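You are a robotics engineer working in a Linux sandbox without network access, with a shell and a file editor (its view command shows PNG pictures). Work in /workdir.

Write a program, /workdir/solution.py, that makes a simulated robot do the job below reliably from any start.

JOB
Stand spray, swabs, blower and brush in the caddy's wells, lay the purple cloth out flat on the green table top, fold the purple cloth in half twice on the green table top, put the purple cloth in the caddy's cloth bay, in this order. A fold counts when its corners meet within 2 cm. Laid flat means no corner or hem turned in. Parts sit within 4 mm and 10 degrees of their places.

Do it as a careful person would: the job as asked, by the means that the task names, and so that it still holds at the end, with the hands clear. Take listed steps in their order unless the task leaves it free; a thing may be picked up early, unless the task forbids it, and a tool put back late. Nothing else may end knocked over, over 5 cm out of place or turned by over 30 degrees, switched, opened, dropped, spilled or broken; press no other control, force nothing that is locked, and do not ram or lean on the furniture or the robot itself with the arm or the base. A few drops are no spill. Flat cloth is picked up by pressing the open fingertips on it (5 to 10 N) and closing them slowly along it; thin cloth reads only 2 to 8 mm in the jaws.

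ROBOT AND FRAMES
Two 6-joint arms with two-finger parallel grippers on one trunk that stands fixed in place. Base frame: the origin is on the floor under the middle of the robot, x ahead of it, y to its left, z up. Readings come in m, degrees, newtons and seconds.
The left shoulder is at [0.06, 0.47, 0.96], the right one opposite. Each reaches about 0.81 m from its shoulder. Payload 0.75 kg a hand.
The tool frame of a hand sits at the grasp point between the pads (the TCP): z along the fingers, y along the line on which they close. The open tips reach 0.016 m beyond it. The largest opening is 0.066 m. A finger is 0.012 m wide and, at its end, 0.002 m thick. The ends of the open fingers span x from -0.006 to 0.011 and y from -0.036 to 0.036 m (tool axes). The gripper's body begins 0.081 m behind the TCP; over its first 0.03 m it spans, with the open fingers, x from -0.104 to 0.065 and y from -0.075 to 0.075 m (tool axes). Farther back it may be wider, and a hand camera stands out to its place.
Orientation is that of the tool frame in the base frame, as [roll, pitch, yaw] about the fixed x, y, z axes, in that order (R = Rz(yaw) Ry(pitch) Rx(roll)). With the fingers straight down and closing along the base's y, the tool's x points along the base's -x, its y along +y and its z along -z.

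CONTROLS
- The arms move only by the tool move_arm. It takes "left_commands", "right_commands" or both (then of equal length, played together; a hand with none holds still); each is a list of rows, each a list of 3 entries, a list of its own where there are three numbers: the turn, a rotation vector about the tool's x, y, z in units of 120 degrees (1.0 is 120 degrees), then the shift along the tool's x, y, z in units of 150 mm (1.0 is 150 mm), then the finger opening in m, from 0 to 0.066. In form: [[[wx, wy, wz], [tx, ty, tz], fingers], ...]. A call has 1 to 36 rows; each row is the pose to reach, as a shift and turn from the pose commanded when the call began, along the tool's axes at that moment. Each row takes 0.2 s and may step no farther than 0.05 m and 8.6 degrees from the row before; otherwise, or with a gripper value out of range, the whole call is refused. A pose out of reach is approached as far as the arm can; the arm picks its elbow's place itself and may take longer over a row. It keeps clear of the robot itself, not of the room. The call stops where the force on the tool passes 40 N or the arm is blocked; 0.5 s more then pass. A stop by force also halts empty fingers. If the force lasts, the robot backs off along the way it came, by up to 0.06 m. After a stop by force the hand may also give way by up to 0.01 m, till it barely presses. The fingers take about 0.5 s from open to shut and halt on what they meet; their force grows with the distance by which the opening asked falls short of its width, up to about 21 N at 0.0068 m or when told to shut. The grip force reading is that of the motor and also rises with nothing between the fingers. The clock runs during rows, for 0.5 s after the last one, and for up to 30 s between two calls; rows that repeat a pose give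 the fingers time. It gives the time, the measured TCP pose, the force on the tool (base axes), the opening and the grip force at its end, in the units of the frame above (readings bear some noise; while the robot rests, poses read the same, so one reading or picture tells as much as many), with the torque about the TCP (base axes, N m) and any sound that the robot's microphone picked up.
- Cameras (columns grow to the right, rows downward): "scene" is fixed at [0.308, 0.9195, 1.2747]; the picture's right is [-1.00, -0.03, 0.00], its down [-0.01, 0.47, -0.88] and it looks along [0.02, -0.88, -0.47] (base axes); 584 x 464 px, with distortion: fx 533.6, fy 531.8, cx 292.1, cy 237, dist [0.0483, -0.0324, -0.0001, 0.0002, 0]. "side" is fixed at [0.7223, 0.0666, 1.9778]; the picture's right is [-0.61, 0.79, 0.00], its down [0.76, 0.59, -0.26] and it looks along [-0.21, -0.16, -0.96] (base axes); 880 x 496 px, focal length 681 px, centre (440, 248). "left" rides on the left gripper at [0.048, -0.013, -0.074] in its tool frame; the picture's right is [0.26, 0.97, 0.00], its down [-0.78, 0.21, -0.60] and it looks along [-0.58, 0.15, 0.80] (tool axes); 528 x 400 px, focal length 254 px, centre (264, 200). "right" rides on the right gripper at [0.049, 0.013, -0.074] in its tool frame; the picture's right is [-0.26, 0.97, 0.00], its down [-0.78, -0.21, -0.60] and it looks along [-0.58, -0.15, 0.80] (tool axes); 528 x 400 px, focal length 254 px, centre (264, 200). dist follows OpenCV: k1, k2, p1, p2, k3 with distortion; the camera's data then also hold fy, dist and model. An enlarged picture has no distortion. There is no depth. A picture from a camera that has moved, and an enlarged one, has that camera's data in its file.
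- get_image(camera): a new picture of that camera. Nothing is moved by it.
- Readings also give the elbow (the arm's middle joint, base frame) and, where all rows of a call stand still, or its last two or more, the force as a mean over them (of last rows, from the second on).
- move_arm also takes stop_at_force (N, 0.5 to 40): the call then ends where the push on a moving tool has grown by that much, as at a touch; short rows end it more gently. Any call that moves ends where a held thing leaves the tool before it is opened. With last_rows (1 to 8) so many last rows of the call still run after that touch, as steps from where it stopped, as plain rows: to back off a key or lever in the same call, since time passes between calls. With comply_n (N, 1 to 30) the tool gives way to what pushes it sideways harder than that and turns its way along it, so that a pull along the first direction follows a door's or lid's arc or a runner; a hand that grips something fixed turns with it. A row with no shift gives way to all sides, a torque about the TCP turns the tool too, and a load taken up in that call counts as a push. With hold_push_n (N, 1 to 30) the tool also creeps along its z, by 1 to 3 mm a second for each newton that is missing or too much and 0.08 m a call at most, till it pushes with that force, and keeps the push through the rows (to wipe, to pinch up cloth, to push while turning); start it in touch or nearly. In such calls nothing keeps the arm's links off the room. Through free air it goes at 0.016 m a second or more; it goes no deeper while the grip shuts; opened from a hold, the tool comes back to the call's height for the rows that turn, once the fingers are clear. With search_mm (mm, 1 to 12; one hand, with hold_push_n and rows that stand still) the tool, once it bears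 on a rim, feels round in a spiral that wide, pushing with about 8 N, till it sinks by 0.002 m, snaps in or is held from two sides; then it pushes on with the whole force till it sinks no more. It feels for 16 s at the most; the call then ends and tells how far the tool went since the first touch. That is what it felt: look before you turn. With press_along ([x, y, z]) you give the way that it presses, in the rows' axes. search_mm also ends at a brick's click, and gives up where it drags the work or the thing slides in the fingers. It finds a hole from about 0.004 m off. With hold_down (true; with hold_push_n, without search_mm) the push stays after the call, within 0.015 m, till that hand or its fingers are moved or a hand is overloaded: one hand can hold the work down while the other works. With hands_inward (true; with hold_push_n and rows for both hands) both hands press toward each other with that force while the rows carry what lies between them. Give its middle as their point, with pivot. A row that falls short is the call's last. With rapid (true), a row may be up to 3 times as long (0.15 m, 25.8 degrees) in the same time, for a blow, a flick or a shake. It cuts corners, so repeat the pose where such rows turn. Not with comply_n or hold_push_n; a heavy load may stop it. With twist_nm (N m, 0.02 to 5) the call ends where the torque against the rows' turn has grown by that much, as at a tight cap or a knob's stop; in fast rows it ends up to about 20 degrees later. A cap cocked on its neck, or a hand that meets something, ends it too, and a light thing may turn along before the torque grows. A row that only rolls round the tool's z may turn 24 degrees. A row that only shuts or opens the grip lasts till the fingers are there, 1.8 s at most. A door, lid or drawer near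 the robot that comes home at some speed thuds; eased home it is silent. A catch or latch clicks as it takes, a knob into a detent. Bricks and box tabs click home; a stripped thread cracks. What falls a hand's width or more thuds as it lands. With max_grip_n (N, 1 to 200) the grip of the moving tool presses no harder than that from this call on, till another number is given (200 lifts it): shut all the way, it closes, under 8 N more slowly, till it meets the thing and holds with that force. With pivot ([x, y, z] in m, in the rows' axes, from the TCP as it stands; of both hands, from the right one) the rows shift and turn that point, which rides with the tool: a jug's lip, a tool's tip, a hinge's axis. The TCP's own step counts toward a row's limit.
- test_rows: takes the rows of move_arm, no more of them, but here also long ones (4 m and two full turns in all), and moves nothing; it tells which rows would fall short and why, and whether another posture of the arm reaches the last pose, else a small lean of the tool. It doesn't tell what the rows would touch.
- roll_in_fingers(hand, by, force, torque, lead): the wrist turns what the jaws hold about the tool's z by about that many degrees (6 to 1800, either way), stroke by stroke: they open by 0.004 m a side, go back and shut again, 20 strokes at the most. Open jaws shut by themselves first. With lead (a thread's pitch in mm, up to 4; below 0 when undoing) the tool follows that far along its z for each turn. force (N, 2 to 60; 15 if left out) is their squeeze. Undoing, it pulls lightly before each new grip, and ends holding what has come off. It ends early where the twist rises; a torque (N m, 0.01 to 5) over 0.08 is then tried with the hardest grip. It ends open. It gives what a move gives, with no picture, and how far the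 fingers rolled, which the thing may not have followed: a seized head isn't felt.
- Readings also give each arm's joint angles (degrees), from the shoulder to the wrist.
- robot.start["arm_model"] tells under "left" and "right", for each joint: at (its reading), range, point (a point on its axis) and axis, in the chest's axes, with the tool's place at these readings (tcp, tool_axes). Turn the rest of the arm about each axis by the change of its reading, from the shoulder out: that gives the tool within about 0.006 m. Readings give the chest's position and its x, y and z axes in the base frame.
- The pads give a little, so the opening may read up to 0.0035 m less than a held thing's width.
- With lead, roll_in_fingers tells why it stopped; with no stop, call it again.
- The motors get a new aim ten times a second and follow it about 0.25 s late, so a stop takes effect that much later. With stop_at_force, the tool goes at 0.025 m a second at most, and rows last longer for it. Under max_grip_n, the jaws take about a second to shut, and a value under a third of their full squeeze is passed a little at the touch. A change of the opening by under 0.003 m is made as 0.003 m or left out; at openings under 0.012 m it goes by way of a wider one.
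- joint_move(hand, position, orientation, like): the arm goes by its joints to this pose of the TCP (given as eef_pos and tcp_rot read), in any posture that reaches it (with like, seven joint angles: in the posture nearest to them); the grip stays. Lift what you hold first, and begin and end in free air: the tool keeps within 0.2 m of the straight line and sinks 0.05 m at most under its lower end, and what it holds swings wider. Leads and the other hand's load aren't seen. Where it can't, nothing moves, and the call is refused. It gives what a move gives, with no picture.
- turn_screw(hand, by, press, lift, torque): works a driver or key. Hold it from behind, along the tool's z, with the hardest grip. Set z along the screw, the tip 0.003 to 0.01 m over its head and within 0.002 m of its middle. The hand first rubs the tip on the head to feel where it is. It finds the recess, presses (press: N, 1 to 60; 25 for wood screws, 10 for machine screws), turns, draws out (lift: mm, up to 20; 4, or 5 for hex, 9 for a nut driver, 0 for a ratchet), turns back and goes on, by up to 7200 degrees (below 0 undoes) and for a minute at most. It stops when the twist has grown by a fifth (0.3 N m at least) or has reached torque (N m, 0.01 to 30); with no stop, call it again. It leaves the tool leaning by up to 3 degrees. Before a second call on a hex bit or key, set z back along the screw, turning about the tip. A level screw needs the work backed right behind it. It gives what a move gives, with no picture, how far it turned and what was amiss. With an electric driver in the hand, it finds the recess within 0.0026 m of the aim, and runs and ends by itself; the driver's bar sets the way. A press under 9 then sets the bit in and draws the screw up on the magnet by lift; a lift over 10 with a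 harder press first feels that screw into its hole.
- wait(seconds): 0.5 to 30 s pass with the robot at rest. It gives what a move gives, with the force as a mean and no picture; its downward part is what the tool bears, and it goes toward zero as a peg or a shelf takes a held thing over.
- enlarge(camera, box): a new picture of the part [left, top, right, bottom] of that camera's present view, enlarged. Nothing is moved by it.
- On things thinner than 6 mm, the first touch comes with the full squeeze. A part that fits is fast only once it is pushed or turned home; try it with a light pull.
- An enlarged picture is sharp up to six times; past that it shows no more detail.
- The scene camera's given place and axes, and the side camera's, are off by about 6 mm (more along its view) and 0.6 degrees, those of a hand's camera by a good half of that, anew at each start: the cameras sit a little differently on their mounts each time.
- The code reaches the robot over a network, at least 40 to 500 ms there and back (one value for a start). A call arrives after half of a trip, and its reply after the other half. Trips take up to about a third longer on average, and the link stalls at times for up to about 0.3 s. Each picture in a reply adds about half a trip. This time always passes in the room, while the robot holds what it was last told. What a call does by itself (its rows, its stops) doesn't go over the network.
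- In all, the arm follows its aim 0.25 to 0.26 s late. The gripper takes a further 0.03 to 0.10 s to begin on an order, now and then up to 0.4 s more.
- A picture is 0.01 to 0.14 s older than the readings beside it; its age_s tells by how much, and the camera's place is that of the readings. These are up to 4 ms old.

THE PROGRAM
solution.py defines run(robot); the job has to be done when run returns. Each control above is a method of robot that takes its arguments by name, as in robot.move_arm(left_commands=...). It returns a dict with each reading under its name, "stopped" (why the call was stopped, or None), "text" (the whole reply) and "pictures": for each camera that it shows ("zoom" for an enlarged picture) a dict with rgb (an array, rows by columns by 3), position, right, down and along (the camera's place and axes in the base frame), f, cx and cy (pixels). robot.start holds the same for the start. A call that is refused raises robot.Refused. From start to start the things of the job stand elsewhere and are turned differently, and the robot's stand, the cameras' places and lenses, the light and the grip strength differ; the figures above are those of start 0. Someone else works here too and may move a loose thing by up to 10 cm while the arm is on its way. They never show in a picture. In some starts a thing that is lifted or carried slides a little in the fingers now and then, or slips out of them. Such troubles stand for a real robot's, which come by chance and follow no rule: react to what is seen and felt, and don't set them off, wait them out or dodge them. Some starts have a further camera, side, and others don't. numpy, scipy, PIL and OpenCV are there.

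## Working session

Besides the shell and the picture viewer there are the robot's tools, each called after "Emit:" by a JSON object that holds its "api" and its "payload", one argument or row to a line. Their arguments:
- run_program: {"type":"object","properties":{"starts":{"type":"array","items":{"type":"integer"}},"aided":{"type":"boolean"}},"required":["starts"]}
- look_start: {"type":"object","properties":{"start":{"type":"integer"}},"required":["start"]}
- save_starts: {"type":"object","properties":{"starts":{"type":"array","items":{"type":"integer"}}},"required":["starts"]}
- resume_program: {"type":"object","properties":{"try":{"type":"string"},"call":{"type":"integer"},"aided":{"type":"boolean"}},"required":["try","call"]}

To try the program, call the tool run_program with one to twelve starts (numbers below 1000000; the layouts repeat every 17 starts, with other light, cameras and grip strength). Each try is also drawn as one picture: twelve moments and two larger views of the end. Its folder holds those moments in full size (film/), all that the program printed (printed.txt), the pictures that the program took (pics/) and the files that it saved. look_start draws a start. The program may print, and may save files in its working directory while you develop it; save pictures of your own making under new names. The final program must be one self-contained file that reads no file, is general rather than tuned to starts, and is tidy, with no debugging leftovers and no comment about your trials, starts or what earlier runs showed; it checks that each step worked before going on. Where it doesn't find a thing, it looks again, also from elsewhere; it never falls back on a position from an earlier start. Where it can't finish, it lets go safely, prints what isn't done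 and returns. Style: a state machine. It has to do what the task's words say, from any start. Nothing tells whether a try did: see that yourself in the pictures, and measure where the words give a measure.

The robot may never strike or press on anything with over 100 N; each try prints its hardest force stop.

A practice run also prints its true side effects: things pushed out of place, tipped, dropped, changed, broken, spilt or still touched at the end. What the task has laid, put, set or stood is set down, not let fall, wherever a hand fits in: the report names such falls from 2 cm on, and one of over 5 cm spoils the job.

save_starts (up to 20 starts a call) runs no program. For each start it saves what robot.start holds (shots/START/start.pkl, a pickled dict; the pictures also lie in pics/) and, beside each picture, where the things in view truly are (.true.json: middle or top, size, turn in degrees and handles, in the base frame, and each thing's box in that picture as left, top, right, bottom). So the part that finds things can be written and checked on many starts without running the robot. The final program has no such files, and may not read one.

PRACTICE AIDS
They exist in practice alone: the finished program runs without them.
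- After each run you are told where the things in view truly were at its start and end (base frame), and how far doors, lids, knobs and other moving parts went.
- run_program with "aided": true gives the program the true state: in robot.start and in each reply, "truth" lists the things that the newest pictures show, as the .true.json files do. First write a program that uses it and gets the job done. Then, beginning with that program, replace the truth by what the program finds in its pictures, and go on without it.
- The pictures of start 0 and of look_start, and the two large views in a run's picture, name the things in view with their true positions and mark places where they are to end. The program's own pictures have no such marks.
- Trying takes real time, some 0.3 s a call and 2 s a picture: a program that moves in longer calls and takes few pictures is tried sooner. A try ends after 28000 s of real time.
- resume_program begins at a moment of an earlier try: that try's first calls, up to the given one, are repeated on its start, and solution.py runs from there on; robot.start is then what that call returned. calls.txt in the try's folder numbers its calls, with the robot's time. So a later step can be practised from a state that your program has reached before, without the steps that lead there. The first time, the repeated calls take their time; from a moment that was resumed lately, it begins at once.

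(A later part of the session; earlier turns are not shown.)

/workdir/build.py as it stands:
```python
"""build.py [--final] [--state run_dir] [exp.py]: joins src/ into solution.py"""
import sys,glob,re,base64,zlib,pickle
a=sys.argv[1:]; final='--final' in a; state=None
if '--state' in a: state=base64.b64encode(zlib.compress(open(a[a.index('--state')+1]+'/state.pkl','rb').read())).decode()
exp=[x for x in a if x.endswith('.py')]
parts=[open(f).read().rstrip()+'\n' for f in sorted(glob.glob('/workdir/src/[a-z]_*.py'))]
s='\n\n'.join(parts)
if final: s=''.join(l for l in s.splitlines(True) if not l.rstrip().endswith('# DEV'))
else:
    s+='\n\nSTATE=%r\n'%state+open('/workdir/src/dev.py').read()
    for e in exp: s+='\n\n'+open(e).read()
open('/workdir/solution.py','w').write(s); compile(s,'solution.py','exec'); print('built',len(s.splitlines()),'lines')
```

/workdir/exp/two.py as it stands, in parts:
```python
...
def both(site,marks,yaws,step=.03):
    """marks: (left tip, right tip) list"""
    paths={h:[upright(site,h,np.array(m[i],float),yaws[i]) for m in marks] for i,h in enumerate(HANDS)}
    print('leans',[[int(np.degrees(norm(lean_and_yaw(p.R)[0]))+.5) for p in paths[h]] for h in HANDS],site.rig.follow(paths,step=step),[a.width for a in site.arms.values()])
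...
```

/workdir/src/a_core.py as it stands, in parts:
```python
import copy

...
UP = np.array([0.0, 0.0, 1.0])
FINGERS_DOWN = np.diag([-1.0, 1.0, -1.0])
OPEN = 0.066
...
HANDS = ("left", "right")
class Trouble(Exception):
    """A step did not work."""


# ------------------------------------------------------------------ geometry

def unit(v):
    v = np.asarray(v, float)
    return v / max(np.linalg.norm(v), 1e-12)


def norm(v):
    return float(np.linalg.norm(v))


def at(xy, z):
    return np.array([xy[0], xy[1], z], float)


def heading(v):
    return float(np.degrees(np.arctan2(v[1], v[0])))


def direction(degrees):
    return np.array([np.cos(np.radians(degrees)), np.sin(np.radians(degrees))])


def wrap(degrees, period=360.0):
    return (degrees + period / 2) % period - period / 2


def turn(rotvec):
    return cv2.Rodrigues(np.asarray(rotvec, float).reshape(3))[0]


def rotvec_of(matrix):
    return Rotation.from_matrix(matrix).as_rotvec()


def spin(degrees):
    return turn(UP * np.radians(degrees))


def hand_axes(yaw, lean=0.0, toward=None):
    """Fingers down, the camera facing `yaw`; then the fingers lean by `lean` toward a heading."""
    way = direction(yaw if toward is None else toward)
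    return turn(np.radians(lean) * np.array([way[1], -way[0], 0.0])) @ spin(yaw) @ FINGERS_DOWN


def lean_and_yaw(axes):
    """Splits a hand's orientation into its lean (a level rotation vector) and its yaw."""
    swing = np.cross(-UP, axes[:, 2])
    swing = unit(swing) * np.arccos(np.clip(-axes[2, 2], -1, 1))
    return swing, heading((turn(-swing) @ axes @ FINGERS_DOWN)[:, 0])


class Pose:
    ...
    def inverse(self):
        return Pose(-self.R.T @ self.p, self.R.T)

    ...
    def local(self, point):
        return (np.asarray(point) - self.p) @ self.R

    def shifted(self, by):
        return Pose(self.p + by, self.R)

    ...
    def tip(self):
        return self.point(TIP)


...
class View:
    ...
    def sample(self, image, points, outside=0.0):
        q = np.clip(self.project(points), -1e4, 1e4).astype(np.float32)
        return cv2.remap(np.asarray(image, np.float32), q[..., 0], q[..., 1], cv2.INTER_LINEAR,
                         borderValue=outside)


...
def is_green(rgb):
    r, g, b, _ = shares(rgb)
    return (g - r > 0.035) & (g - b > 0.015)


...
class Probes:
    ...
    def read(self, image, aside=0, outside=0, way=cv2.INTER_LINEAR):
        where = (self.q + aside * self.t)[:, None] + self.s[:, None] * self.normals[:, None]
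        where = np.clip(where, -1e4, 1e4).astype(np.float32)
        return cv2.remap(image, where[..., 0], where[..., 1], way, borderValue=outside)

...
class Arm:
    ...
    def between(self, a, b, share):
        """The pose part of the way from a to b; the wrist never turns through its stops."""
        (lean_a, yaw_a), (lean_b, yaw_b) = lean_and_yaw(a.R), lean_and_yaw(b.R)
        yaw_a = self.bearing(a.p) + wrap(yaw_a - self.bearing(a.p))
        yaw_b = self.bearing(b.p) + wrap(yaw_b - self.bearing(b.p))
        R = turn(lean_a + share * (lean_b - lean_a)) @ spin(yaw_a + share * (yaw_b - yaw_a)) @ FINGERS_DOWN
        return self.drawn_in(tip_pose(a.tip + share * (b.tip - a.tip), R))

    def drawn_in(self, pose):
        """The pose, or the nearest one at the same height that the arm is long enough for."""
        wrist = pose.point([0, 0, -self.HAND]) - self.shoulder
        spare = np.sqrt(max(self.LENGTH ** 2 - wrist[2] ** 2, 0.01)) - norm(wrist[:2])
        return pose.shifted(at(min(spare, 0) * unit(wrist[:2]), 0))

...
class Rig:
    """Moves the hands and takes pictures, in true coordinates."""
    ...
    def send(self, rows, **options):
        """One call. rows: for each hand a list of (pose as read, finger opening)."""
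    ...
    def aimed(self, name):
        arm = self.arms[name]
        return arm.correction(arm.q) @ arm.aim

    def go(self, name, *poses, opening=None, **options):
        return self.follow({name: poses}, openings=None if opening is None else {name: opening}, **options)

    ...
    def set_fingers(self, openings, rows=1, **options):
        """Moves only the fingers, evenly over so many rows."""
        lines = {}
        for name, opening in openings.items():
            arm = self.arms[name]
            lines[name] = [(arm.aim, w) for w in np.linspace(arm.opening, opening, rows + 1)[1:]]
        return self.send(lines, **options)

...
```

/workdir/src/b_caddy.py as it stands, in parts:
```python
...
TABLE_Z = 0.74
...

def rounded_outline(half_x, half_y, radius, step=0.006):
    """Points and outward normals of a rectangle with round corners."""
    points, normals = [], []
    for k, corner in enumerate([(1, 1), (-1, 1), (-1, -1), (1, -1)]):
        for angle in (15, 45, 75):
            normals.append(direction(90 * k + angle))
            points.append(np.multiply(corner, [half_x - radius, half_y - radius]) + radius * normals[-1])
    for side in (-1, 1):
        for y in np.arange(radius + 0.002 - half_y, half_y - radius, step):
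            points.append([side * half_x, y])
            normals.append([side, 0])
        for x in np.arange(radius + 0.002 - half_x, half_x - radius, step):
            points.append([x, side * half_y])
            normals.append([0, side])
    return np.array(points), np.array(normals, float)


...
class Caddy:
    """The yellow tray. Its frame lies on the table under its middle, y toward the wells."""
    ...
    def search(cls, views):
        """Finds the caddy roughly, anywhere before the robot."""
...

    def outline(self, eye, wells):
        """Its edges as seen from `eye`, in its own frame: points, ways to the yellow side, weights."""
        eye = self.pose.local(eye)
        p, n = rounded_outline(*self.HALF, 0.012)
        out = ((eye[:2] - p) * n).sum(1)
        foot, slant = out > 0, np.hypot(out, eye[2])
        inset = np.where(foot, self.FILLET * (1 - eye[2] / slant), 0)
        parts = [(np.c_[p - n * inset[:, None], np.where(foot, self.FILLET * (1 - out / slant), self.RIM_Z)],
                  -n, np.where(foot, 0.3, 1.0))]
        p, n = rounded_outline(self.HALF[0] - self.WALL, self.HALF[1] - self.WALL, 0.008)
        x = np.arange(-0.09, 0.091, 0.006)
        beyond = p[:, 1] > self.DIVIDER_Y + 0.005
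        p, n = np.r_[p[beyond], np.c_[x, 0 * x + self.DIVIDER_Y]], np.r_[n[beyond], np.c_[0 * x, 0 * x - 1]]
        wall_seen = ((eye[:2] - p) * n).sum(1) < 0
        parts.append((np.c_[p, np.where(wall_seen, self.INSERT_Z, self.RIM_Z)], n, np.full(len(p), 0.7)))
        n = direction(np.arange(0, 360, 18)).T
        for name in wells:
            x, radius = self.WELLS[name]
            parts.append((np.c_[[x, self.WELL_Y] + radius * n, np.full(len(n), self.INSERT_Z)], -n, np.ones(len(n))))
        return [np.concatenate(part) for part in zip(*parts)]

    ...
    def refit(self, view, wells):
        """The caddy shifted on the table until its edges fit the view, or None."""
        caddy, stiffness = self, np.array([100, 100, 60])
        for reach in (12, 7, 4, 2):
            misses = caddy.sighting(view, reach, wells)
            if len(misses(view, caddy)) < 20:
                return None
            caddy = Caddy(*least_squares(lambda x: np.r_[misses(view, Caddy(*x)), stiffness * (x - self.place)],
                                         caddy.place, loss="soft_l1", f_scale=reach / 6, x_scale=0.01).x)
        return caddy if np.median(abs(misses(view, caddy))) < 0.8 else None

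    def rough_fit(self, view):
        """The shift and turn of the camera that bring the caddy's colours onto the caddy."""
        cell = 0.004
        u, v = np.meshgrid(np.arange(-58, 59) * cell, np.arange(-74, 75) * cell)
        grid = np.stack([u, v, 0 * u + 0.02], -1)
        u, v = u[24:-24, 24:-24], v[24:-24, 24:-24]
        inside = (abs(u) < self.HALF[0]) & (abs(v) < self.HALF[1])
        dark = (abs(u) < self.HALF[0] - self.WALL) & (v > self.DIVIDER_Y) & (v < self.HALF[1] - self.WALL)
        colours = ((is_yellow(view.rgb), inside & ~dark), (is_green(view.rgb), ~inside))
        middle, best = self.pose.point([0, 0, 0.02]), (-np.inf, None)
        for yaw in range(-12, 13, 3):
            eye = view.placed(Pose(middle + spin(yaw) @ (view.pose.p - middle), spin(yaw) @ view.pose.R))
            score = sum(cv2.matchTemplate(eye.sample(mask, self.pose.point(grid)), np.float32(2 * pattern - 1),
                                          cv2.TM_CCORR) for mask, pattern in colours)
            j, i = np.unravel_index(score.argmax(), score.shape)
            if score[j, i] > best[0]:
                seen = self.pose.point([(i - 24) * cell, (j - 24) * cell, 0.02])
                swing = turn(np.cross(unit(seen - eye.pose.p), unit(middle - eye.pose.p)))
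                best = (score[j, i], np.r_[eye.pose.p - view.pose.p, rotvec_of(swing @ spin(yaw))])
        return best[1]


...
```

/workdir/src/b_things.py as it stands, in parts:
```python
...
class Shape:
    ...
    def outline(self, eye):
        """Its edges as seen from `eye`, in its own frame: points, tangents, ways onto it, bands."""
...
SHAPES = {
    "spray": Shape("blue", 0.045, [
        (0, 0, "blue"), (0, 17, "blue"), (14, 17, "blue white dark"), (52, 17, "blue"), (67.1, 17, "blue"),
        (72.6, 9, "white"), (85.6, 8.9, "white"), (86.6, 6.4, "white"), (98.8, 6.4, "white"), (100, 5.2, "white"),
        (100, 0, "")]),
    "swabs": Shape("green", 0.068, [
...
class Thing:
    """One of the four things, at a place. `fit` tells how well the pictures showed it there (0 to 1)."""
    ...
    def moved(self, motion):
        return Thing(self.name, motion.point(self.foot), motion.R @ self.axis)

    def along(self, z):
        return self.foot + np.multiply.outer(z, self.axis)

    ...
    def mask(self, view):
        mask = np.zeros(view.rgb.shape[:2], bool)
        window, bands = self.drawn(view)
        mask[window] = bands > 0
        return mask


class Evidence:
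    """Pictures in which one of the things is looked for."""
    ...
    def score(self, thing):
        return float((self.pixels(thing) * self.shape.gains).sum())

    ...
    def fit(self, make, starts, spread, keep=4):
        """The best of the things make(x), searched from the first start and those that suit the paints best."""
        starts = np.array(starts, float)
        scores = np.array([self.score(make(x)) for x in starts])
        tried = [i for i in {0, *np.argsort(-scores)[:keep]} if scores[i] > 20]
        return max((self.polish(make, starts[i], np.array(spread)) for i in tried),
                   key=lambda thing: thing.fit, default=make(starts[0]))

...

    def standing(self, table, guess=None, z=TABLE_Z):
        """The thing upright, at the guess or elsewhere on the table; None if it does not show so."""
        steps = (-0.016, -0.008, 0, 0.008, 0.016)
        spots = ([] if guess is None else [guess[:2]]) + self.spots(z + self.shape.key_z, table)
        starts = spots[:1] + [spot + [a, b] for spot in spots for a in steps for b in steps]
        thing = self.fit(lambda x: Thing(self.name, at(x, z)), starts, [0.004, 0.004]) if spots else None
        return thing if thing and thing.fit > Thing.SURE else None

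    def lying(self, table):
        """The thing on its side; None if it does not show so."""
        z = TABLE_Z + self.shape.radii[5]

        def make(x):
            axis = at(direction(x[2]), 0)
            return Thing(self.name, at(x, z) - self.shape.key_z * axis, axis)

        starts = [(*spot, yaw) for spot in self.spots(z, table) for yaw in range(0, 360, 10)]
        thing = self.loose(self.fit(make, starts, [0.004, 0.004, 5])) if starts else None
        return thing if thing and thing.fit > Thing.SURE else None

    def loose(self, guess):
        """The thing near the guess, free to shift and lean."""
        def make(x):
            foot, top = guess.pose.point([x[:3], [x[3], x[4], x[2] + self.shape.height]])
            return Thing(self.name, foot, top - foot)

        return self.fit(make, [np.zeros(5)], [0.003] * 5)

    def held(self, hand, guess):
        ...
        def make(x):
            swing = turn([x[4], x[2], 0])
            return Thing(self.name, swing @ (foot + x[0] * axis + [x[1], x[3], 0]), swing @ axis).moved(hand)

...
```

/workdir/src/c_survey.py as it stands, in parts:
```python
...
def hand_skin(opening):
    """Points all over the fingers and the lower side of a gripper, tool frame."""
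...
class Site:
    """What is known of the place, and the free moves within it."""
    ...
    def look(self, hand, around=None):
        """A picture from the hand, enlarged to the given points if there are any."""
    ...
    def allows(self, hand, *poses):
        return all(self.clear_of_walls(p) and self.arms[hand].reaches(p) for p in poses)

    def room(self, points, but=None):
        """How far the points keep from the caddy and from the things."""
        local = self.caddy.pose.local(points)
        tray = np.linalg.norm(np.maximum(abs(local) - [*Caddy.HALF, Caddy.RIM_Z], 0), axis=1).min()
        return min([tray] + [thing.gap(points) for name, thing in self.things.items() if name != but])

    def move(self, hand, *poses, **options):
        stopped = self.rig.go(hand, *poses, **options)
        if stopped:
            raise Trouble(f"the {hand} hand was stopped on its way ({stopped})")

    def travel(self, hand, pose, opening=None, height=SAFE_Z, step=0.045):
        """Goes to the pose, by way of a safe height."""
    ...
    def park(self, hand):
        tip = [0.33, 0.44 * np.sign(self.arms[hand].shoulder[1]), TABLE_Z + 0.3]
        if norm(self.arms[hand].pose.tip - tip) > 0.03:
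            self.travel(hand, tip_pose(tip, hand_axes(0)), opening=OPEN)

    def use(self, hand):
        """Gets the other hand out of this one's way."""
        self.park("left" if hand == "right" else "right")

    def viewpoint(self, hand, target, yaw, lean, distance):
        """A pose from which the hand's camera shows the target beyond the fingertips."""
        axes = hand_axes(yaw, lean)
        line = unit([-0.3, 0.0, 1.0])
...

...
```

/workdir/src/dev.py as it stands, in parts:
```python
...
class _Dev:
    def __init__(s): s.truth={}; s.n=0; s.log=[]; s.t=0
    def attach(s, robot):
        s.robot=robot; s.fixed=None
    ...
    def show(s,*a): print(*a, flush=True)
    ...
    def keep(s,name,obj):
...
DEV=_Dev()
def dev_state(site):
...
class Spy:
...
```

View /workdir/dev/m.png

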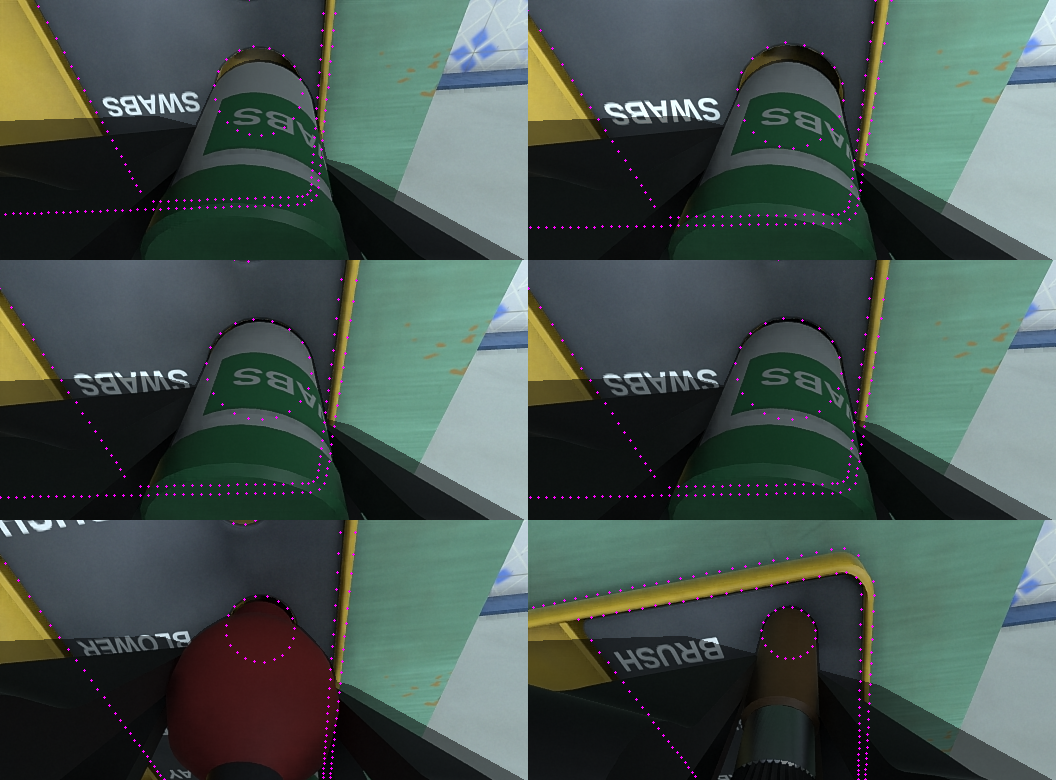

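```bash
cd /workdir; python3 - <<'E'
import re
p='src/b_caddy.py'; s=open(p).read()
s=s.replace("def rounded_outline(half_x, half_y, radius, step=0.006):","def rounded_outline(half_x, half_y, radius, step):")
s=s.replace('''    def outline(self, eye, wells):
        """Its edges as seen from `eye`, in its own frame: points, ways to the yellow side, weights."""
        eye = self.pose.local(eye)
        p, n = rounded_outline(*self.HALF, 0.012)''','''    def outline(self, eye, wells):
        """Its edges as seen from `eye`, in its own frame: points, ways to the yellow side, weights."""
        eye = self.pose.local(eye)
        step = 0.006 if eye[2] > 0.2 else 0.002
        p, n = rounded_outline(*self.HALF, 0.012, step)''')
s=s.replace("self.HALF[1] - self.WALL, 0.008)\n        x = np.arange(-0.09, 0.091, 0.006)","self.HALF[1] - self.WALL, 0.008, step)\n        x = np.arange(-0.09, 0.091, step)")
s=s.replace("n = direction(np.arange(0, 360, 18)).T\n        for name in wells","n = direction(np.arange(0, 360, 3000 * step)).T\n        for name in wells")
s=s.replace("if len(misses(view, caddy)) < 20:","if len(misses(view, caddy)) < 25:")
s=s.replace("return caddy if np.median(abs(misses(view, caddy))) < 0.8 else None","return caddy if np.median(abs(misses(view, caddy))) < 1.0 else None")
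open(p,'w').write(s)
p='src/b_things.py'; s=open(p).read()
a=s.index("    def standing(self, table"); b=s.index("    def lying(")
s=s[:a]+'''    def upright(self, spots):
        """The thing standing on the table, where it fits best near one of the spots."""
        steps = (-0.016, -0.008, 0, 0.008, 0.016)
        starts = spots[:1] + [spot + [a, b] for spot in spots for a in steps for b in steps]
        return self.fit(lambda x: Thing(self.name, at(x, TABLE_Z)), starts, [0.004, 0.004])

    def standing(self, table, guess=None):
        """The thing upright, at the guess or elsewhere on the table; None if it does not show so."""
        spots = ([] if guess is None else [guess[:2]]) + self.spots(TABLE_Z + self.shape.key_z, table)
        thing = self.upright(spots) if spots else None
        return thing if thing and thing.fit > Thing.SURE else None

    def again(self, thing):
        """The thing where it was thought to be, more exactly; None if it does not show there."""
        found = self.upright([thing.foot[:2]]) if thing.tilt < 1 else self.loose(thing)
        near = norm(found.along(0.04) - thing.along(0.04)) < 0.014
        return found if near and found.fit > 0.5 * Thing.SURE else None

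'''+s[b:]
s=s.replace("        z = TABLE_Z + self.shape.radii[5]\n","        z = TABLE_Z + self.shape.radii[6]\n")
s=s.replace('''    def along(self, z):''','''    def blended(self, other, share):
        return Thing(self.name, self.foot + share * (other.foot - self.foot), self.axis + share * (other.axis - self.axis))

    def along(self, z):''')
open(p,'w').write(s)
p='src/a_core.py'; s=open(p).read()
s=s.replace('''def spin(degrees):''','''def swing(a, b):
    """The least turn that takes direction a to direction b."""
    return turn(unit(np.cross(a, b)) * np.arccos(np.clip(unit(a) @ unit(b), -1, 1)))


def spin(degrees):''')
s=s.replace('''    swing = np.cross(-UP, axes[:, 2])
    swing = unit(swing) * np.arccos(np.clip(-axes[2, 2], -1, 1))
    return swing, heading((turn(-swing) @ axes @ FINGERS_DOWN)[:, 0])''','''    lean = unit(np.cross(-UP, axes[:, 2])) * np.arccos(np.clip(-axes[2, 2], -1, 1))
    return lean, heading((turn(-lean) @ axes @ FINGERS_DOWN)[:, 0])''')
open(p,'w').write(s)
p='src/b_caddy.py'; s=open(p).read()
s=s.replace('''                swing = turn(np.cross(unit(seen - eye.pose.p), unit(middle - eye.pose.p)))
                best = (score[j, i], np.r_[eye.pose.p - view.pose.p, rotvec_of(swing @ spin(yaw))])''','''                aim = swing(seen - eye.pose.p, middle - eye.pose.p) @ spin(yaw)
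                best = (score[j, i], np.r_[eye.pose.p - view.pose.p, rotvec_of(aim)])''')
open(p,'w').write(s)
p='src/b_things.py'; s=open(p).read()
s=s.replace('''            swing = turn([x[4], x[2], 0])
            return Thing(self.name, swing @ (foot + x[0] * axis + [x[1], x[3], 0]), swing @ axis).moved(hand)''','''            pitch = turn([x[4], x[2], 0])
            return Thing(self.name, pitch @ (foot + x[0] * axis + [x[1], x[3], 0]), pitch @ axis).moved(hand)''')
open(p,'w').write(s)
p='src/c_survey.py'; s=open(p).read()
s=s.replace("[*Caddy.HALF, Caddy.RIM_Z], 0), axis=1).min()","[*Caddy.HALF, Caddy.INSERT_Z], 0), axis=1).min()")
open(p,'w').write(s)
E
cat > src/d_stock.py <<'E'
# ------------------------------------------------------------------ standing the things in their wells

class Stocker:
    """Finds the four things, picks them up and seats them."""

    GRIP_Z, BACK_OFF = 0.046, 0.1
    PAD = np.array([0.002, 0.0, 0.0])

    def __init__(self, site):
        self.site, self.rig, self.arms, self.things = site, site.rig, site.arms, site.things
        self.seated = []
        self.hand = self.held = None    # the hand that holds a thing, and the thing in that hand's frame
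        self.looks = 0                  # how many pictures agree on how it is held

    # ---- looking

    def glance(self, target):
        """A slanting picture of a place on the table, by a hand that can get one; else None."""
        target = at(target, TABLE_Z + 0.03)
        for hand in [self.hand] if self.hand else HANDS if target[1] > -0.15 else HANDS[::-1]:
            for lean, distance in ((15, 0.34), (25, 0.36), (0, 0.34), (35, 0.42), (-15, 0.34)):
                pose = self.site.viewpoint(hand, target, self.arms[hand].bearing(target), lean, distance)
                if self.site.allows(hand, pose):
                    self.site.use(hand)
                    self.site.travel(hand, pose, opening=None if self.hand else OPEN)
                    self.site.views.append(self.site.look(hand))
                    return self.site.views[-1]
        return None

    def notice(self, view):
        """Takes note of the loose things that stand in a picture. Returns their names."""
        names = []
        for name in SHAPES:
            if name not in self.seated:
                known = self.things.get(name)
                thing = Evidence(name, [view]).standing(self.site.table, known and known.foot)
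                if thing and (known is None or known.tilt < 1):
                    self.things[name] = thing
                    names.append(name)
        DEV.view("notice", view, caddy=self.site.caddy.place); DEV.things(self.site, names)  # DEV
        return names

    def lookouts(self):
        """Places to look at: first along the near edge, where most can be seen, then all over the table."""
        low, high = self.site.table.low, self.site.table.high
        ys = np.arange(high[1] - 0.1, low[1], -0.17)
        return ([(low[0] + 0.1, y) for y in ys[:4]] + [(low[0] + 0.28, y) for y in ys]
                + [(low[0] + 0.1, y) for y in ys[4:]] + [(low[0] + 0.04, y - 0.08) for y in ys[:4]])

    def take_stock(self):
        for place in self.lookouts():
            view = self.glance(place)
            if view:
                self.notice(view)
            if len(self.things) == len(SHAPES):
                return

    def seek(self, name, near=None):
        """Looks for a thing until it is found, standing or lying."""
        places = self.lookouts()
        if near is not None:
            places = [near[:2]] + sorted(places, key=lambda place: norm(near[:2] - place))
        self.things.pop(name, None)
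        for place in places:
            view = self.glance(place)
            if view is None:
                continue
            self.notice(view)
            found = [thing for thing in (self.things.get(name), Evidence(name, [view]).lying(self.site.table)) if thing]
            DEV.show("   seek", [(round(t.fit, 2), round(t.tilt)) for t in found])  # DEV
            if found:
                self.things[name] = max(found, key=lambda thing: thing.fit)
                return self.things[name]
        raise Trouble(f"the {name} was not found")

    def feel_and_see(self):
        """Looks at the held thing. Returns it as it is now, and the picture."""
        if self.arms[self.hand].width < 0.003:
            raise Trouble(f"the {self.held.name} is not in the hand")
        view = self.site.look(self.hand)
        hidden, view.hidden = view.hidden, np.zeros_like(view.hidden)
        found = Evidence(self.held.name, [view]).held(view.hand, self.held.moved(view.hand))
        if found.fit > 0.5 * Thing.SURE:
            now, ends = found.moved(view.hand.inverse()), np.array([0.0, 0.08])
            slid = np.linalg.norm(now.along(ends) - self.held.along(ends), axis=1).max() > 0.004
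            self.looks = 1 if slid else self.looks + 1
            self.held = self.held.blended(now, 1 / min(self.looks, 4))
        thing = self.held.moved(view.hand)
        DEV.view("held", view, caddy=self.site.caddy.place, thing=(found.name, found.foot, found.axis))  # DEV
        DEV.show("   held", round(found.fit, 2), self.looks, (self.held.along(self.GRIP_Z) * 1e3).round(1), self.held.axis.round(3), view.width)  # DEV
        view.hidden = hidden | ndimage.binary_dilation(thing.mask(view), iterations=2)
        return thing, view

    def follow_caddy(self, view, guess=None):
        """Notes how the caddy has shifted, and the seated things with it. Returns whether it was seen."""
        view = copy.copy(view)
        for name in self.things:
            view.hidden = view.hidden | ndimage.binary_dilation(self.things[name].mask(view), iterations=3)
        caddy = (guess or self.site.caddy).refit(view, [name for name in SHAPES if name not in self.seated])
        if caddy:
            self.site.caddy = caddy
            for name in self.seated:
                self.things[name] = Thing(name, caddy.well(name, Caddy.FLOOR_Z))
        return caddy is not None

    def find_caddy_again(self):
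        was = self.site.caddy.pose.p
        for offset in ((0, 0.03), (-0.06, -0.06), (0, 0.12), (0.06, -0.1)):
            view = self.glance(was[:2] + offset)
            caddy = view and Caddy.search([view])
            if caddy and self.follow_caddy(view, caddy) and self.follow_caddy(view):
                DEV.show("   caddy again", self.site.caddy.place)  # DEV
                return
        raise Trouble("the caddy is not to be seen")

    # ---- planning

    def room(self, pose, opening, but=None):
        skin = pose.point(hand_skin(opening))
        return min(self.site.room(skin, but), skin[:, 2].min() - TABLE_Z + 0.005)

    def backed_off(self, pose, by=BACK_OFF):
        return pose.shifted(-by * pose.R[:, 2])

    def within_reach(self, hand, pose):
        return self.site.allows(hand, pose.shifted(-0.008 * UP), pose.shifted(0.07 * UP), self.backed_off(pose))

    def upright_at(self, hand, held, foot):
        """The best pose in which the hand has the held thing upright at `foot`, or None."""
        opening, bearing, options = 2 * held.shape.r.max() + 0.01, self.arms[hand].bearing(foot), []
        for yaw in np.arange(-165, 166, 15):
            R = spin(bearing + yaw) @ swing(FINGERS_DOWN @ held.axis, UP) @ FINGERS_DOWN
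            pose = Pose(foot - R @ held.foot, R)
            room = min(self.room(self.backed_off(pose, by).shifted(0.004 * UP), opening, held.name)
                       for by in (0, 0.03, 0.06))
            if room > 0.003:
                options.append(((yaw / 45) ** 2 + (max(0.014 - room, 0) / 0.004) ** 2, pose))
        options.sort(key=lambda option: option[0])
        return next((pose for _, pose in options if self.within_reach(hand, pose)), None)

    def grasps(self, hand, thing):
        """The grasps of a thing that the hand has room and reach for, the best first."""
        point, options = thing.along(self.GRIP_Z), []
        bearing = self.arms[hand].bearing(point)
        if thing.tilt < 45:
            ways = [(((lean - 10) / 20) ** 2 + (yaw / 60) ** 2, hand_axes(bearing + yaw, lean))
                    for lean in (0, 10, 20, 30, 38) for yaw in np.arange(-105, 106, 15)]
        else:
            foot = heading(-thing.axis)
            ways = [(((lean - 40) / 6) ** 2 + (wrap(yaw - bearing) / 90) ** 2, hand_axes(yaw, lean, foot))
                    for lean in (46, 40, 34, 28, 15, 0, -15, -30) for yaw in (foot, foot + 180)]
        for cost, R in ways:
            pose = Pose(point - R @ self.PAD, R)
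            too_low = TABLE_Z + 0.003 - pose.point(hand_skin(OPEN))[:, 2].min()
            pose = self.backed_off(pose, max(too_low, 0) / -R[2, 2])
            room = min(self.room(self.backed_off(pose, by), OPEN, thing.name) for by in (0, 0.03, 0.06, 0.1))
            if room > 0.006 and too_low < 0.012:
                options.append((cost + (max(0.025 - room, 0) / 0.008) ** 2, pose))
        options.sort(key=lambda option: option[0])
        return (pose for _, pose in options if self.within_reach(hand, pose))

    def free_spots(self, name, near):
        """Bare places on the table that the left hand reaches with ease, the nearest first."""
        table, ring = self.site.table, np.r_[[[0, 0]], 0.045 * direction(np.arange(0, 360, 30)).T]
        xs, ys = (np.arange(low + 0.06, high - 0.06, 0.025) for low, high in zip(table.low, table.high))
        spots = np.array([(x, y) for x in xs for y in ys
                          if 0.3 < norm(self.arms["left"].shoulder[:2] - (x, y)) < 0.585])
        around = np.concatenate([spots[:, None] + ring, np.full((len(spots), len(ring), 1), TABLE_Z)], 2)
        bare = np.max([view.sample(is_green(view.rgb) & ~view.hidden, around) for view in self.site.views], 0) > 0.5
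        rooms = {i: self.site.room(at(spots[i], TABLE_Z + 0.02)[None], name) for i in np.nonzero(bare.all(1))[0]}
        order = sorted(rooms, key=lambda i: norm(spots[i] - near[:2]) + 6 * max(0.1 - rooms[i], 0))
        return [at(spots[i], TABLE_Z) for i in order if rooms[i] > 0.045]

    def fit_to_seat(self, hand, held):
        """The pose in which the thing, held like this, is in its well; None if it cannot be put in so."""
        if hand == "left" and -held.axis[2] > np.cos(np.radians(41)) and abs(held.along(self.GRIP_Z)[0]) < 0.024:
            return self.upright_at(hand, held, self.site.caddy.well(held.name, Caddy.FLOOR_Z))
        return None

    def fit_to_stand(self, hand, held, near):
        """The pose in which the thing, held like this, stands on a free spot; None if there is none."""
        if -held.axis[2] > np.cos(np.radians(64)):
            spots = [spot for spot in self.free_spots(held.name, near) if norm(spot - self.arms[hand].shoulder) < 0.78]
            return next(filter(None, (self.upright_at(hand, held, spot) for spot in spots[:24:2])), None)
        return None

    def fit_to_lay(self, hand, held, near):
        """The pose in which the thing lies on a free spot, its foot away from the left shoulder; or None."""
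        now = self.rig.aimed(hand) if self.hand else None
        for spot in self.free_spots(held.name, near)[:24]:
            away = self.arms["left"].bearing(spot)
            for yaw in (away, away + 180):
                R = hand_axes(yaw)
                R = swing(R @ held.axis, at(direction(away + 180), 0)) @ R if (R @ held.axis)[:2] @ direction(away) < 0 else None
                if R is not None:
                    pose = Pose(spot + UP * held.shape.radii[6] - R @ held.along(self.GRIP_Z), R)
                    if self.site.room(pose.point(held.skin()), held.name) > 0.03 and self.within_reach(hand, pose):
                        return pose
        return None

    def plan_pick(self, thing):
        """A hand and a grasp: to seat the thing at once, else to stand it nearer, else to lay it better."""
        purposes = (lambda hand, held: self.fit_to_seat(hand, held),
                    lambda hand, held: self.fit_to_stand(hand, held, thing.foot),
                    lambda hand, held: thing.tilt > 45 and self.fit_to_lay(hand, held, thing.foot))
        for purpose in purposes:
            for hand in HANDS:
                tried = set()
                for grasp in self.grasps(hand, thing):
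                    held = thing.moved(grasp.inverse())
                    if round(held.axis[0], 1) not in tried and purpose(hand, held):
                        return hand, grasp
                    tried.add(round(held.axis[0], 1))
        raise Trouble(f"no hand can take the {thing.name}")

    # ---- handling

    def pick(self, hand, name, grasp):
        """Takes a thing with the planned grasp. Returns False if it has meanwhile gone from there."""
        site, arm, thing = self.site, self.arms[hand], self.things[name]
        site.use(hand)
        site.travel(hand, self.backed_off(grasp), opening=OPEN)
        view = site.look(hand)
        self.notice(view)
        found = Evidence(name, [view]).again(thing)
        if found is None:
            return False
        grasp = grasp.shifted(at(found.along(self.GRIP_Z) - thing.along(self.GRIP_Z), 0))
        if min(self.room(self.backed_off(grasp, by), OPEN, name) for by in (0, 0.03, 0.06)) < 0.002:
            return False
        grip = grasp.local(found.along(self.GRIP_Z))
        arm.aim = arm.read
        site.move(hand, self.backed_off(grasp, 0.085), grasp, step=0.025)
        for corrections_left in (2, 1, 0):
            view = site.look(hand)
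            found = Evidence(name, [view]).again(found)
            DEV.view("around", view, caddy=self.site.caddy.place); DEV.show("   around", found and (round(found.fit, 2), (view.hand.local(found.along(self.GRIP_Z)) * 1e3).round(1)))  # DEV
            if found is None:
                site.move(hand, self.backed_off(grasp), step=0.025)
                return False
            miss = found.along(self.GRIP_Z) - view.hand.point(grip)
            if norm(miss) < 0.003 or not corrections_left:
                break
            aim = self.rig.aimed(hand).shifted(miss)
            site.move(hand, self.backed_off(aim, 0.025), aim, step=0.025)
        self.rig.set_fingers({hand: 0.0}, rows=3)
        held = found.moved(arm.pose.inverse())
        self.hand, self.held, self.looks = hand, Thing(name, held.foot * [1, 0, 1], held.axis * [1, 0, 1]), 1
        del self.things[name]
        self.feel_and_see()
        self.lift(0.025)
        return True

    def lift(self, height):
        """Raises the held thing until all of it is this high over the table, even if it slides meanwhile."""
        for _ in range(3):
            here = self.rig.aimed(self.hand)
            short = TABLE_Z + height - self.arms[self.hand].pose.point(self.held.skin())[:, 2].min()
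            if short < 0.008:
                return
            self.site.move(self.hand, self.arms[self.hand].drawn_in(here.shifted(UP * short)), step=0.02)
            self.feel_and_see()

    def carry(self, goal):
        """Brings the hand over a pose, with its load no higher than it has to be."""
        hand, arm = self.hand, self.arms[self.hand]
        skin = np.r_[hand_skin(arm.width), self.held.skin()]

        def raised(pose, height):
            lowest = pose.point(self.held.skin())[:, 2].min()
            return arm.drawn_in(pose.shifted(UP * (TABLE_Z + height - lowest)))

        for height in (0.03, 0.06, 0.09, 0.14):
            ends = raised(self.rig.aimed(hand), height), raised(goal, height)
            swept = [arm.between(*ends, share).point(skin) for share in np.linspace(0, 1, 25)]
            if min(min(self.site.room(points), points[:, 2].min() - TABLE_Z) for points in swept) > 0.02:
                break
        self.lift(height)
        self.site.move(hand, raised(goal, height), step=0.03)

    def aim_at(self, thing, foot):
        """Brings the held thing upright to `foot`; the last bit is always the same way down, against play."""
        upright = swing(thing.axis, UP) if thing.tilt > 1.5 else np.eye(3)
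        pose = Pose(foot - upright @ thing.foot, upright) @ self.rig.aimed(self.hand)
        way = (0.02 * UP + 0.004 * pose.R[:, 1], 0.016 * UP, 0 * UP)
        self.site.move(self.hand, *(pose.shifted(by) for by in way), step=0.012)

    def press_down(self, rows, **options):
        """Lets the hand sink until it bears on something. Returns how far it sank."""
        arm = self.arms[self.hand]
        was = arm.pose.p[2]
        self.rig.send({self.hand: [(arm.aim, 0.0)] * rows}, press_along=(-UP @ arm.aim.R).tolist(), **options)
        return was - arm.pose.p[2]

    def seat(self):
        """Lowers the held thing into its well, watching both. Returns False if it has to be brought anew."""
        name, unseen, misses, aims = self.held.name, 0, 0, 0
        while misses < 5:
            thing, view = self.feel_and_see()
            unseen = 0 if self.follow_caddy(view) else unseen + 1
            well = self.site.caddy.well(name)
            aim = well + (0, 1.5, -1.5, 3, -3)[misses] * 0.001 * unit(at(well - view.pose.p, 0))
            miss, height = norm((thing.foot - aim)[:2]), thing.foot[2] - well[2]
            DEV.show("   seat", unseen, ((thing.foot - well) * 1e3).round(1), round(thing.tilt, 1), DEV.offset(name))  # DEV
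            sunk = height < -0.005 and miss < 0.005
            if not sunk and (unseen > 1 or thing.tilt > 12 or aims > 12):
                self.site.move(self.hand, self.rig.aimed(self.hand).shifted(0.04 * UP), step=0.02)
                if unseen:
                    self.find_caddy_again()
                return False
            if sunk or (height < 0.009 and thing.tilt < 3 and miss < 0.0006 + 0.00015 * aims):
                sank = self.press_down(14, hold_push_n=3)
                DEV.show("   pressed", round(sank * 1e3, 1), round((height - sank) * 1e3, 1), DEV.offset(name))  # DEV
                if height - sank < -0.014 or (height < -0.01 and sank < 0.001):
                    return True
                if height - sank > -0.005 or sank < 0.001:
                    misses, aims = misses + 1, 0
                    self.site.move(self.hand, self.rig.aimed(self.hand).shifted(0.03 * UP), step=0.012)
            else:
                self.aim_at(thing, aim + 0.004 * UP)
                aims += 1
        return False

    def set_down(self, goal):
        """Puts the held thing on the table, the hand at about this pose."""
        self.carry(goal)
        standing = abs((goal.R @ self.held.axis)[2]) > 0.8
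        foot = goal.point(self.held.foot)
        for _ in range(3 if standing else 0):
            thing, _ = self.feel_and_see()
            if thing.tilt < 3 and thing.foot[2] < TABLE_Z + 0.012:
                break
            self.aim_at(thing, foot + 0.006 * UP)
        for _ in range(4):
            if self.press_down(10, hold_push_n=3) < 0.003:
                break
        self.let_go()

    def let_go(self):
        hand, arm = self.hand, self.arms[self.hand]
        thing = self.held.moved(arm.pose)
        self.rig.set_fingers({hand: 2 * thing.shape.r.max() + 0.012}, rows=3)
        self.hand = self.held = None
        self.things[thing.name] = thing
        self.site.move(hand, arm.drawn_in(self.backed_off(self.rig.aimed(hand), 0.115)), step=0.025)
        self.rig.set_fingers({hand: OPEN})
        arm.aim = arm.read

    def is_seated(self, name, view):
        """Whether the picture shows the thing upright on the floor of its well."""
        self.follow_caddy(view)
        floor = self.site.caddy.well(name, Caddy.FLOOR_Z)
        thing = Evidence(name, [view]).loose(Thing(name, floor))
        DEV.view("seated", view, caddy=self.site.caddy.place); DEV.show("   seated?", round(thing.fit, 2), ((thing.along(0.06) - floor - 0.06 * UP) * 1e3).round(1), round(thing.tilt, 1), DEV.offset(name))  # DEV
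        return thing.fit > 0.5 * Thing.SURE and thing.tilt < 10 and norm(thing.along(0.06) - floor - 0.06 * UP) < 0.008
E
python3 - <<'E'
p='/workdir/src/d_stock.py'; s=open(p).read()
a=s.index("        now = self.rig.aimed(hand) if self.hand else None\n"); b=s.index("    def plan_pick")
s=s[:a]+'''        level = swing(FINGERS_DOWN @ held.axis, at(FINGERS_DOWN @ held.axis, 0)) @ FINGERS_DOWN
        for spot in self.free_spots(held.name, near)[:24]:
            R = spin(self.arms["left"].bearing(spot) - heading(-level @ held.axis)) @ level
            pose = Pose(spot + UP * held.shape.radii[6] - R @ held.along(self.GRIP_Z), R)
            if self.site.room(pose.point(held.skin()), held.name) > 0.03 and self.within_reach(hand, pose):
                return pose
        return None

'''+s[b:]
s=s.replace("purposes = (lambda hand, held: self.fit_to_seat(hand, held),","purposes = (self.fit_to_seat,")
open(p,'w').write(s)
E
cat > src/z_job.py <<'E'
# ------------------------------------------------------------------ the job

class Job:
    """The state machine. Each state is a method that returns the next state, or None at the end."""

    def __init__(self, robot):
        self.site = Site(Rig(robot))
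        self.stocker = Stocker(self.site)
        self.name = self.near = None    # the thing that is being put away, and where it was last
        self.visits = collections.Counter()

    def count(self, what, limit):
        """Gives up when the same thing has been tried too often."""
        self.visits[what] += 1
        if self.visits[what] > limit:
            raise GiveUp(f"too many tries to {what}")

    def run(self, state):
        while state:
            DEV.show(state.__name__, self.name, "call", DEV.calls, "t", DEV.time)  # DEV
            try:
                state = state()
            except Trouble as trouble:
                print("trouble:", trouble)
                state = self.recover

    def survey(self):
        self.site.survey()
        self.stocker.take_stock()
        return self.next_thing

    def next_thing(self):
        self.name = next((name for name in SHAPES if name not in self.stocker.seated), None)
        if self.name is None:
            return self.cloth
        self.near = None
        return self.pick if self.name in self.site.things else self.seek

    def seek(self):
        self.count(f"find the {self.name}", 8)
        self.stocker.seek(self.name, self.near)
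        return self.pick

    def pick(self):
        self.count(f"pick up the {self.name}", 9)
        thing = self.site.things[self.name]
        self.near = thing.along(0.04)
        hand, grasp = self.stocker.plan_pick(thing)
        DEV.show("   grasp", hand, "yaw %.0f lean %.0f" % (lean_and_yaw(grasp.R)[1], np.degrees(norm(lean_and_yaw(grasp.R)[0]))))  # DEV
        return self.seat if self.stocker.pick(hand, self.name, grasp) else self.seek

    def seat(self):
        stocker = self.stocker
        for _ in range(2):
            goal = stocker.fit_to_seat(stocker.hand, stocker.held)
            if goal is None:
                break
            stocker.carry(goal)
            if stocker.seat():
                stocker.let_go()
                return self.check_seat
        return self.set_aside

    def check_seat(self):
        stocker, well = self.stocker, self.site.caddy.well(self.name)
        if stocker.is_seated(self.name, self.site.look("left")) or stocker.is_seated(self.name, stocker.glance(well)):
            stocker.seated.append(self.name)
            return self.next_thing
        self.near = well
        return self.seek

    def set_aside(self):
        """Puts the held thing down where it can be taken with a better grasp."""
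        stocker = self.stocker
        near = self.site.arms[stocker.hand].pose.p
        goal = (stocker.fit_to_stand(stocker.hand, stocker.held, near)
                or stocker.fit_to_lay(stocker.hand, stocker.held, near))
        if goal is None:
            raise GiveUp(f"there is no place to put the {self.name} down")
        self.near = goal.p
        stocker.set_down(goal)
        return self.seek

    def recover(self):
        """After a stop or a loss: goes on from what the hand now holds."""
        self.count("recover", 25)
        stocker = self.stocker
        if self.site.table is None:
            return self.survey
        if stocker.hand and self.site.arms[stocker.hand].width > 0.003:
            stocker.feel_and_see()
            stocker.lift(0.06)
            return self.seat
        if stocker.hand:
            self.near = self.site.arms[stocker.hand].pose.p
            stocker.hand = stocker.held = None
        for hand, arm in self.site.arms.items():
            if arm.pose.tip[2] < Site.SAFE_Z - 0.02:
                self.site.rig.go(hand, arm.drawn_in(stocker.backed_off(self.site.rig.aimed(hand), 0.12)), step=0.025)
        return self.seek

    def cloth(self):
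        self.site.park("left")
        DEV.keep("state", dev_state(self.site))  # DEV
        return None
E
sed -i 's/^import copy$/import collections\nimport copy/' src/a_core.py
python3 - <<'E'
p='/workdir/src/a_core.py'; s=open(p).read()
s=s.replace('''    """A step did not work."""
''','''    """A step did not work."""


class GiveUp(Exception):
    """The job cannot be finished."""
''')
open(p,'w').write(s)
p='/workdir/src/dev.py'; s=open(p).read()
s=s.replace("def __init__(s): s.truth={};","def __init__(s): s.calls=0; s.time=0; s.truth={};")
open(p,'w').write(s)
E
cat > exp/i3.py <<'E'
def run(robot):
    robot=Spy(robot); DEV.attach(robot); job=Job(robot)
    try: job.run(job.survey)
    except GiveUp as e: print('GIVEUP',e)
    print('END seated',job.stocker.seated,'call',DEV.calls,'t',DEV.time)
E
sed -i 's/DEV.show("calib", len(sightings).*# DEV/DEV.show("calib", len(sightings), len(fits), self.caddy.place)  # DEV/' src/c_survey.py
python3 build.py exp/i3.py
```

```text
built 1767 lines
```

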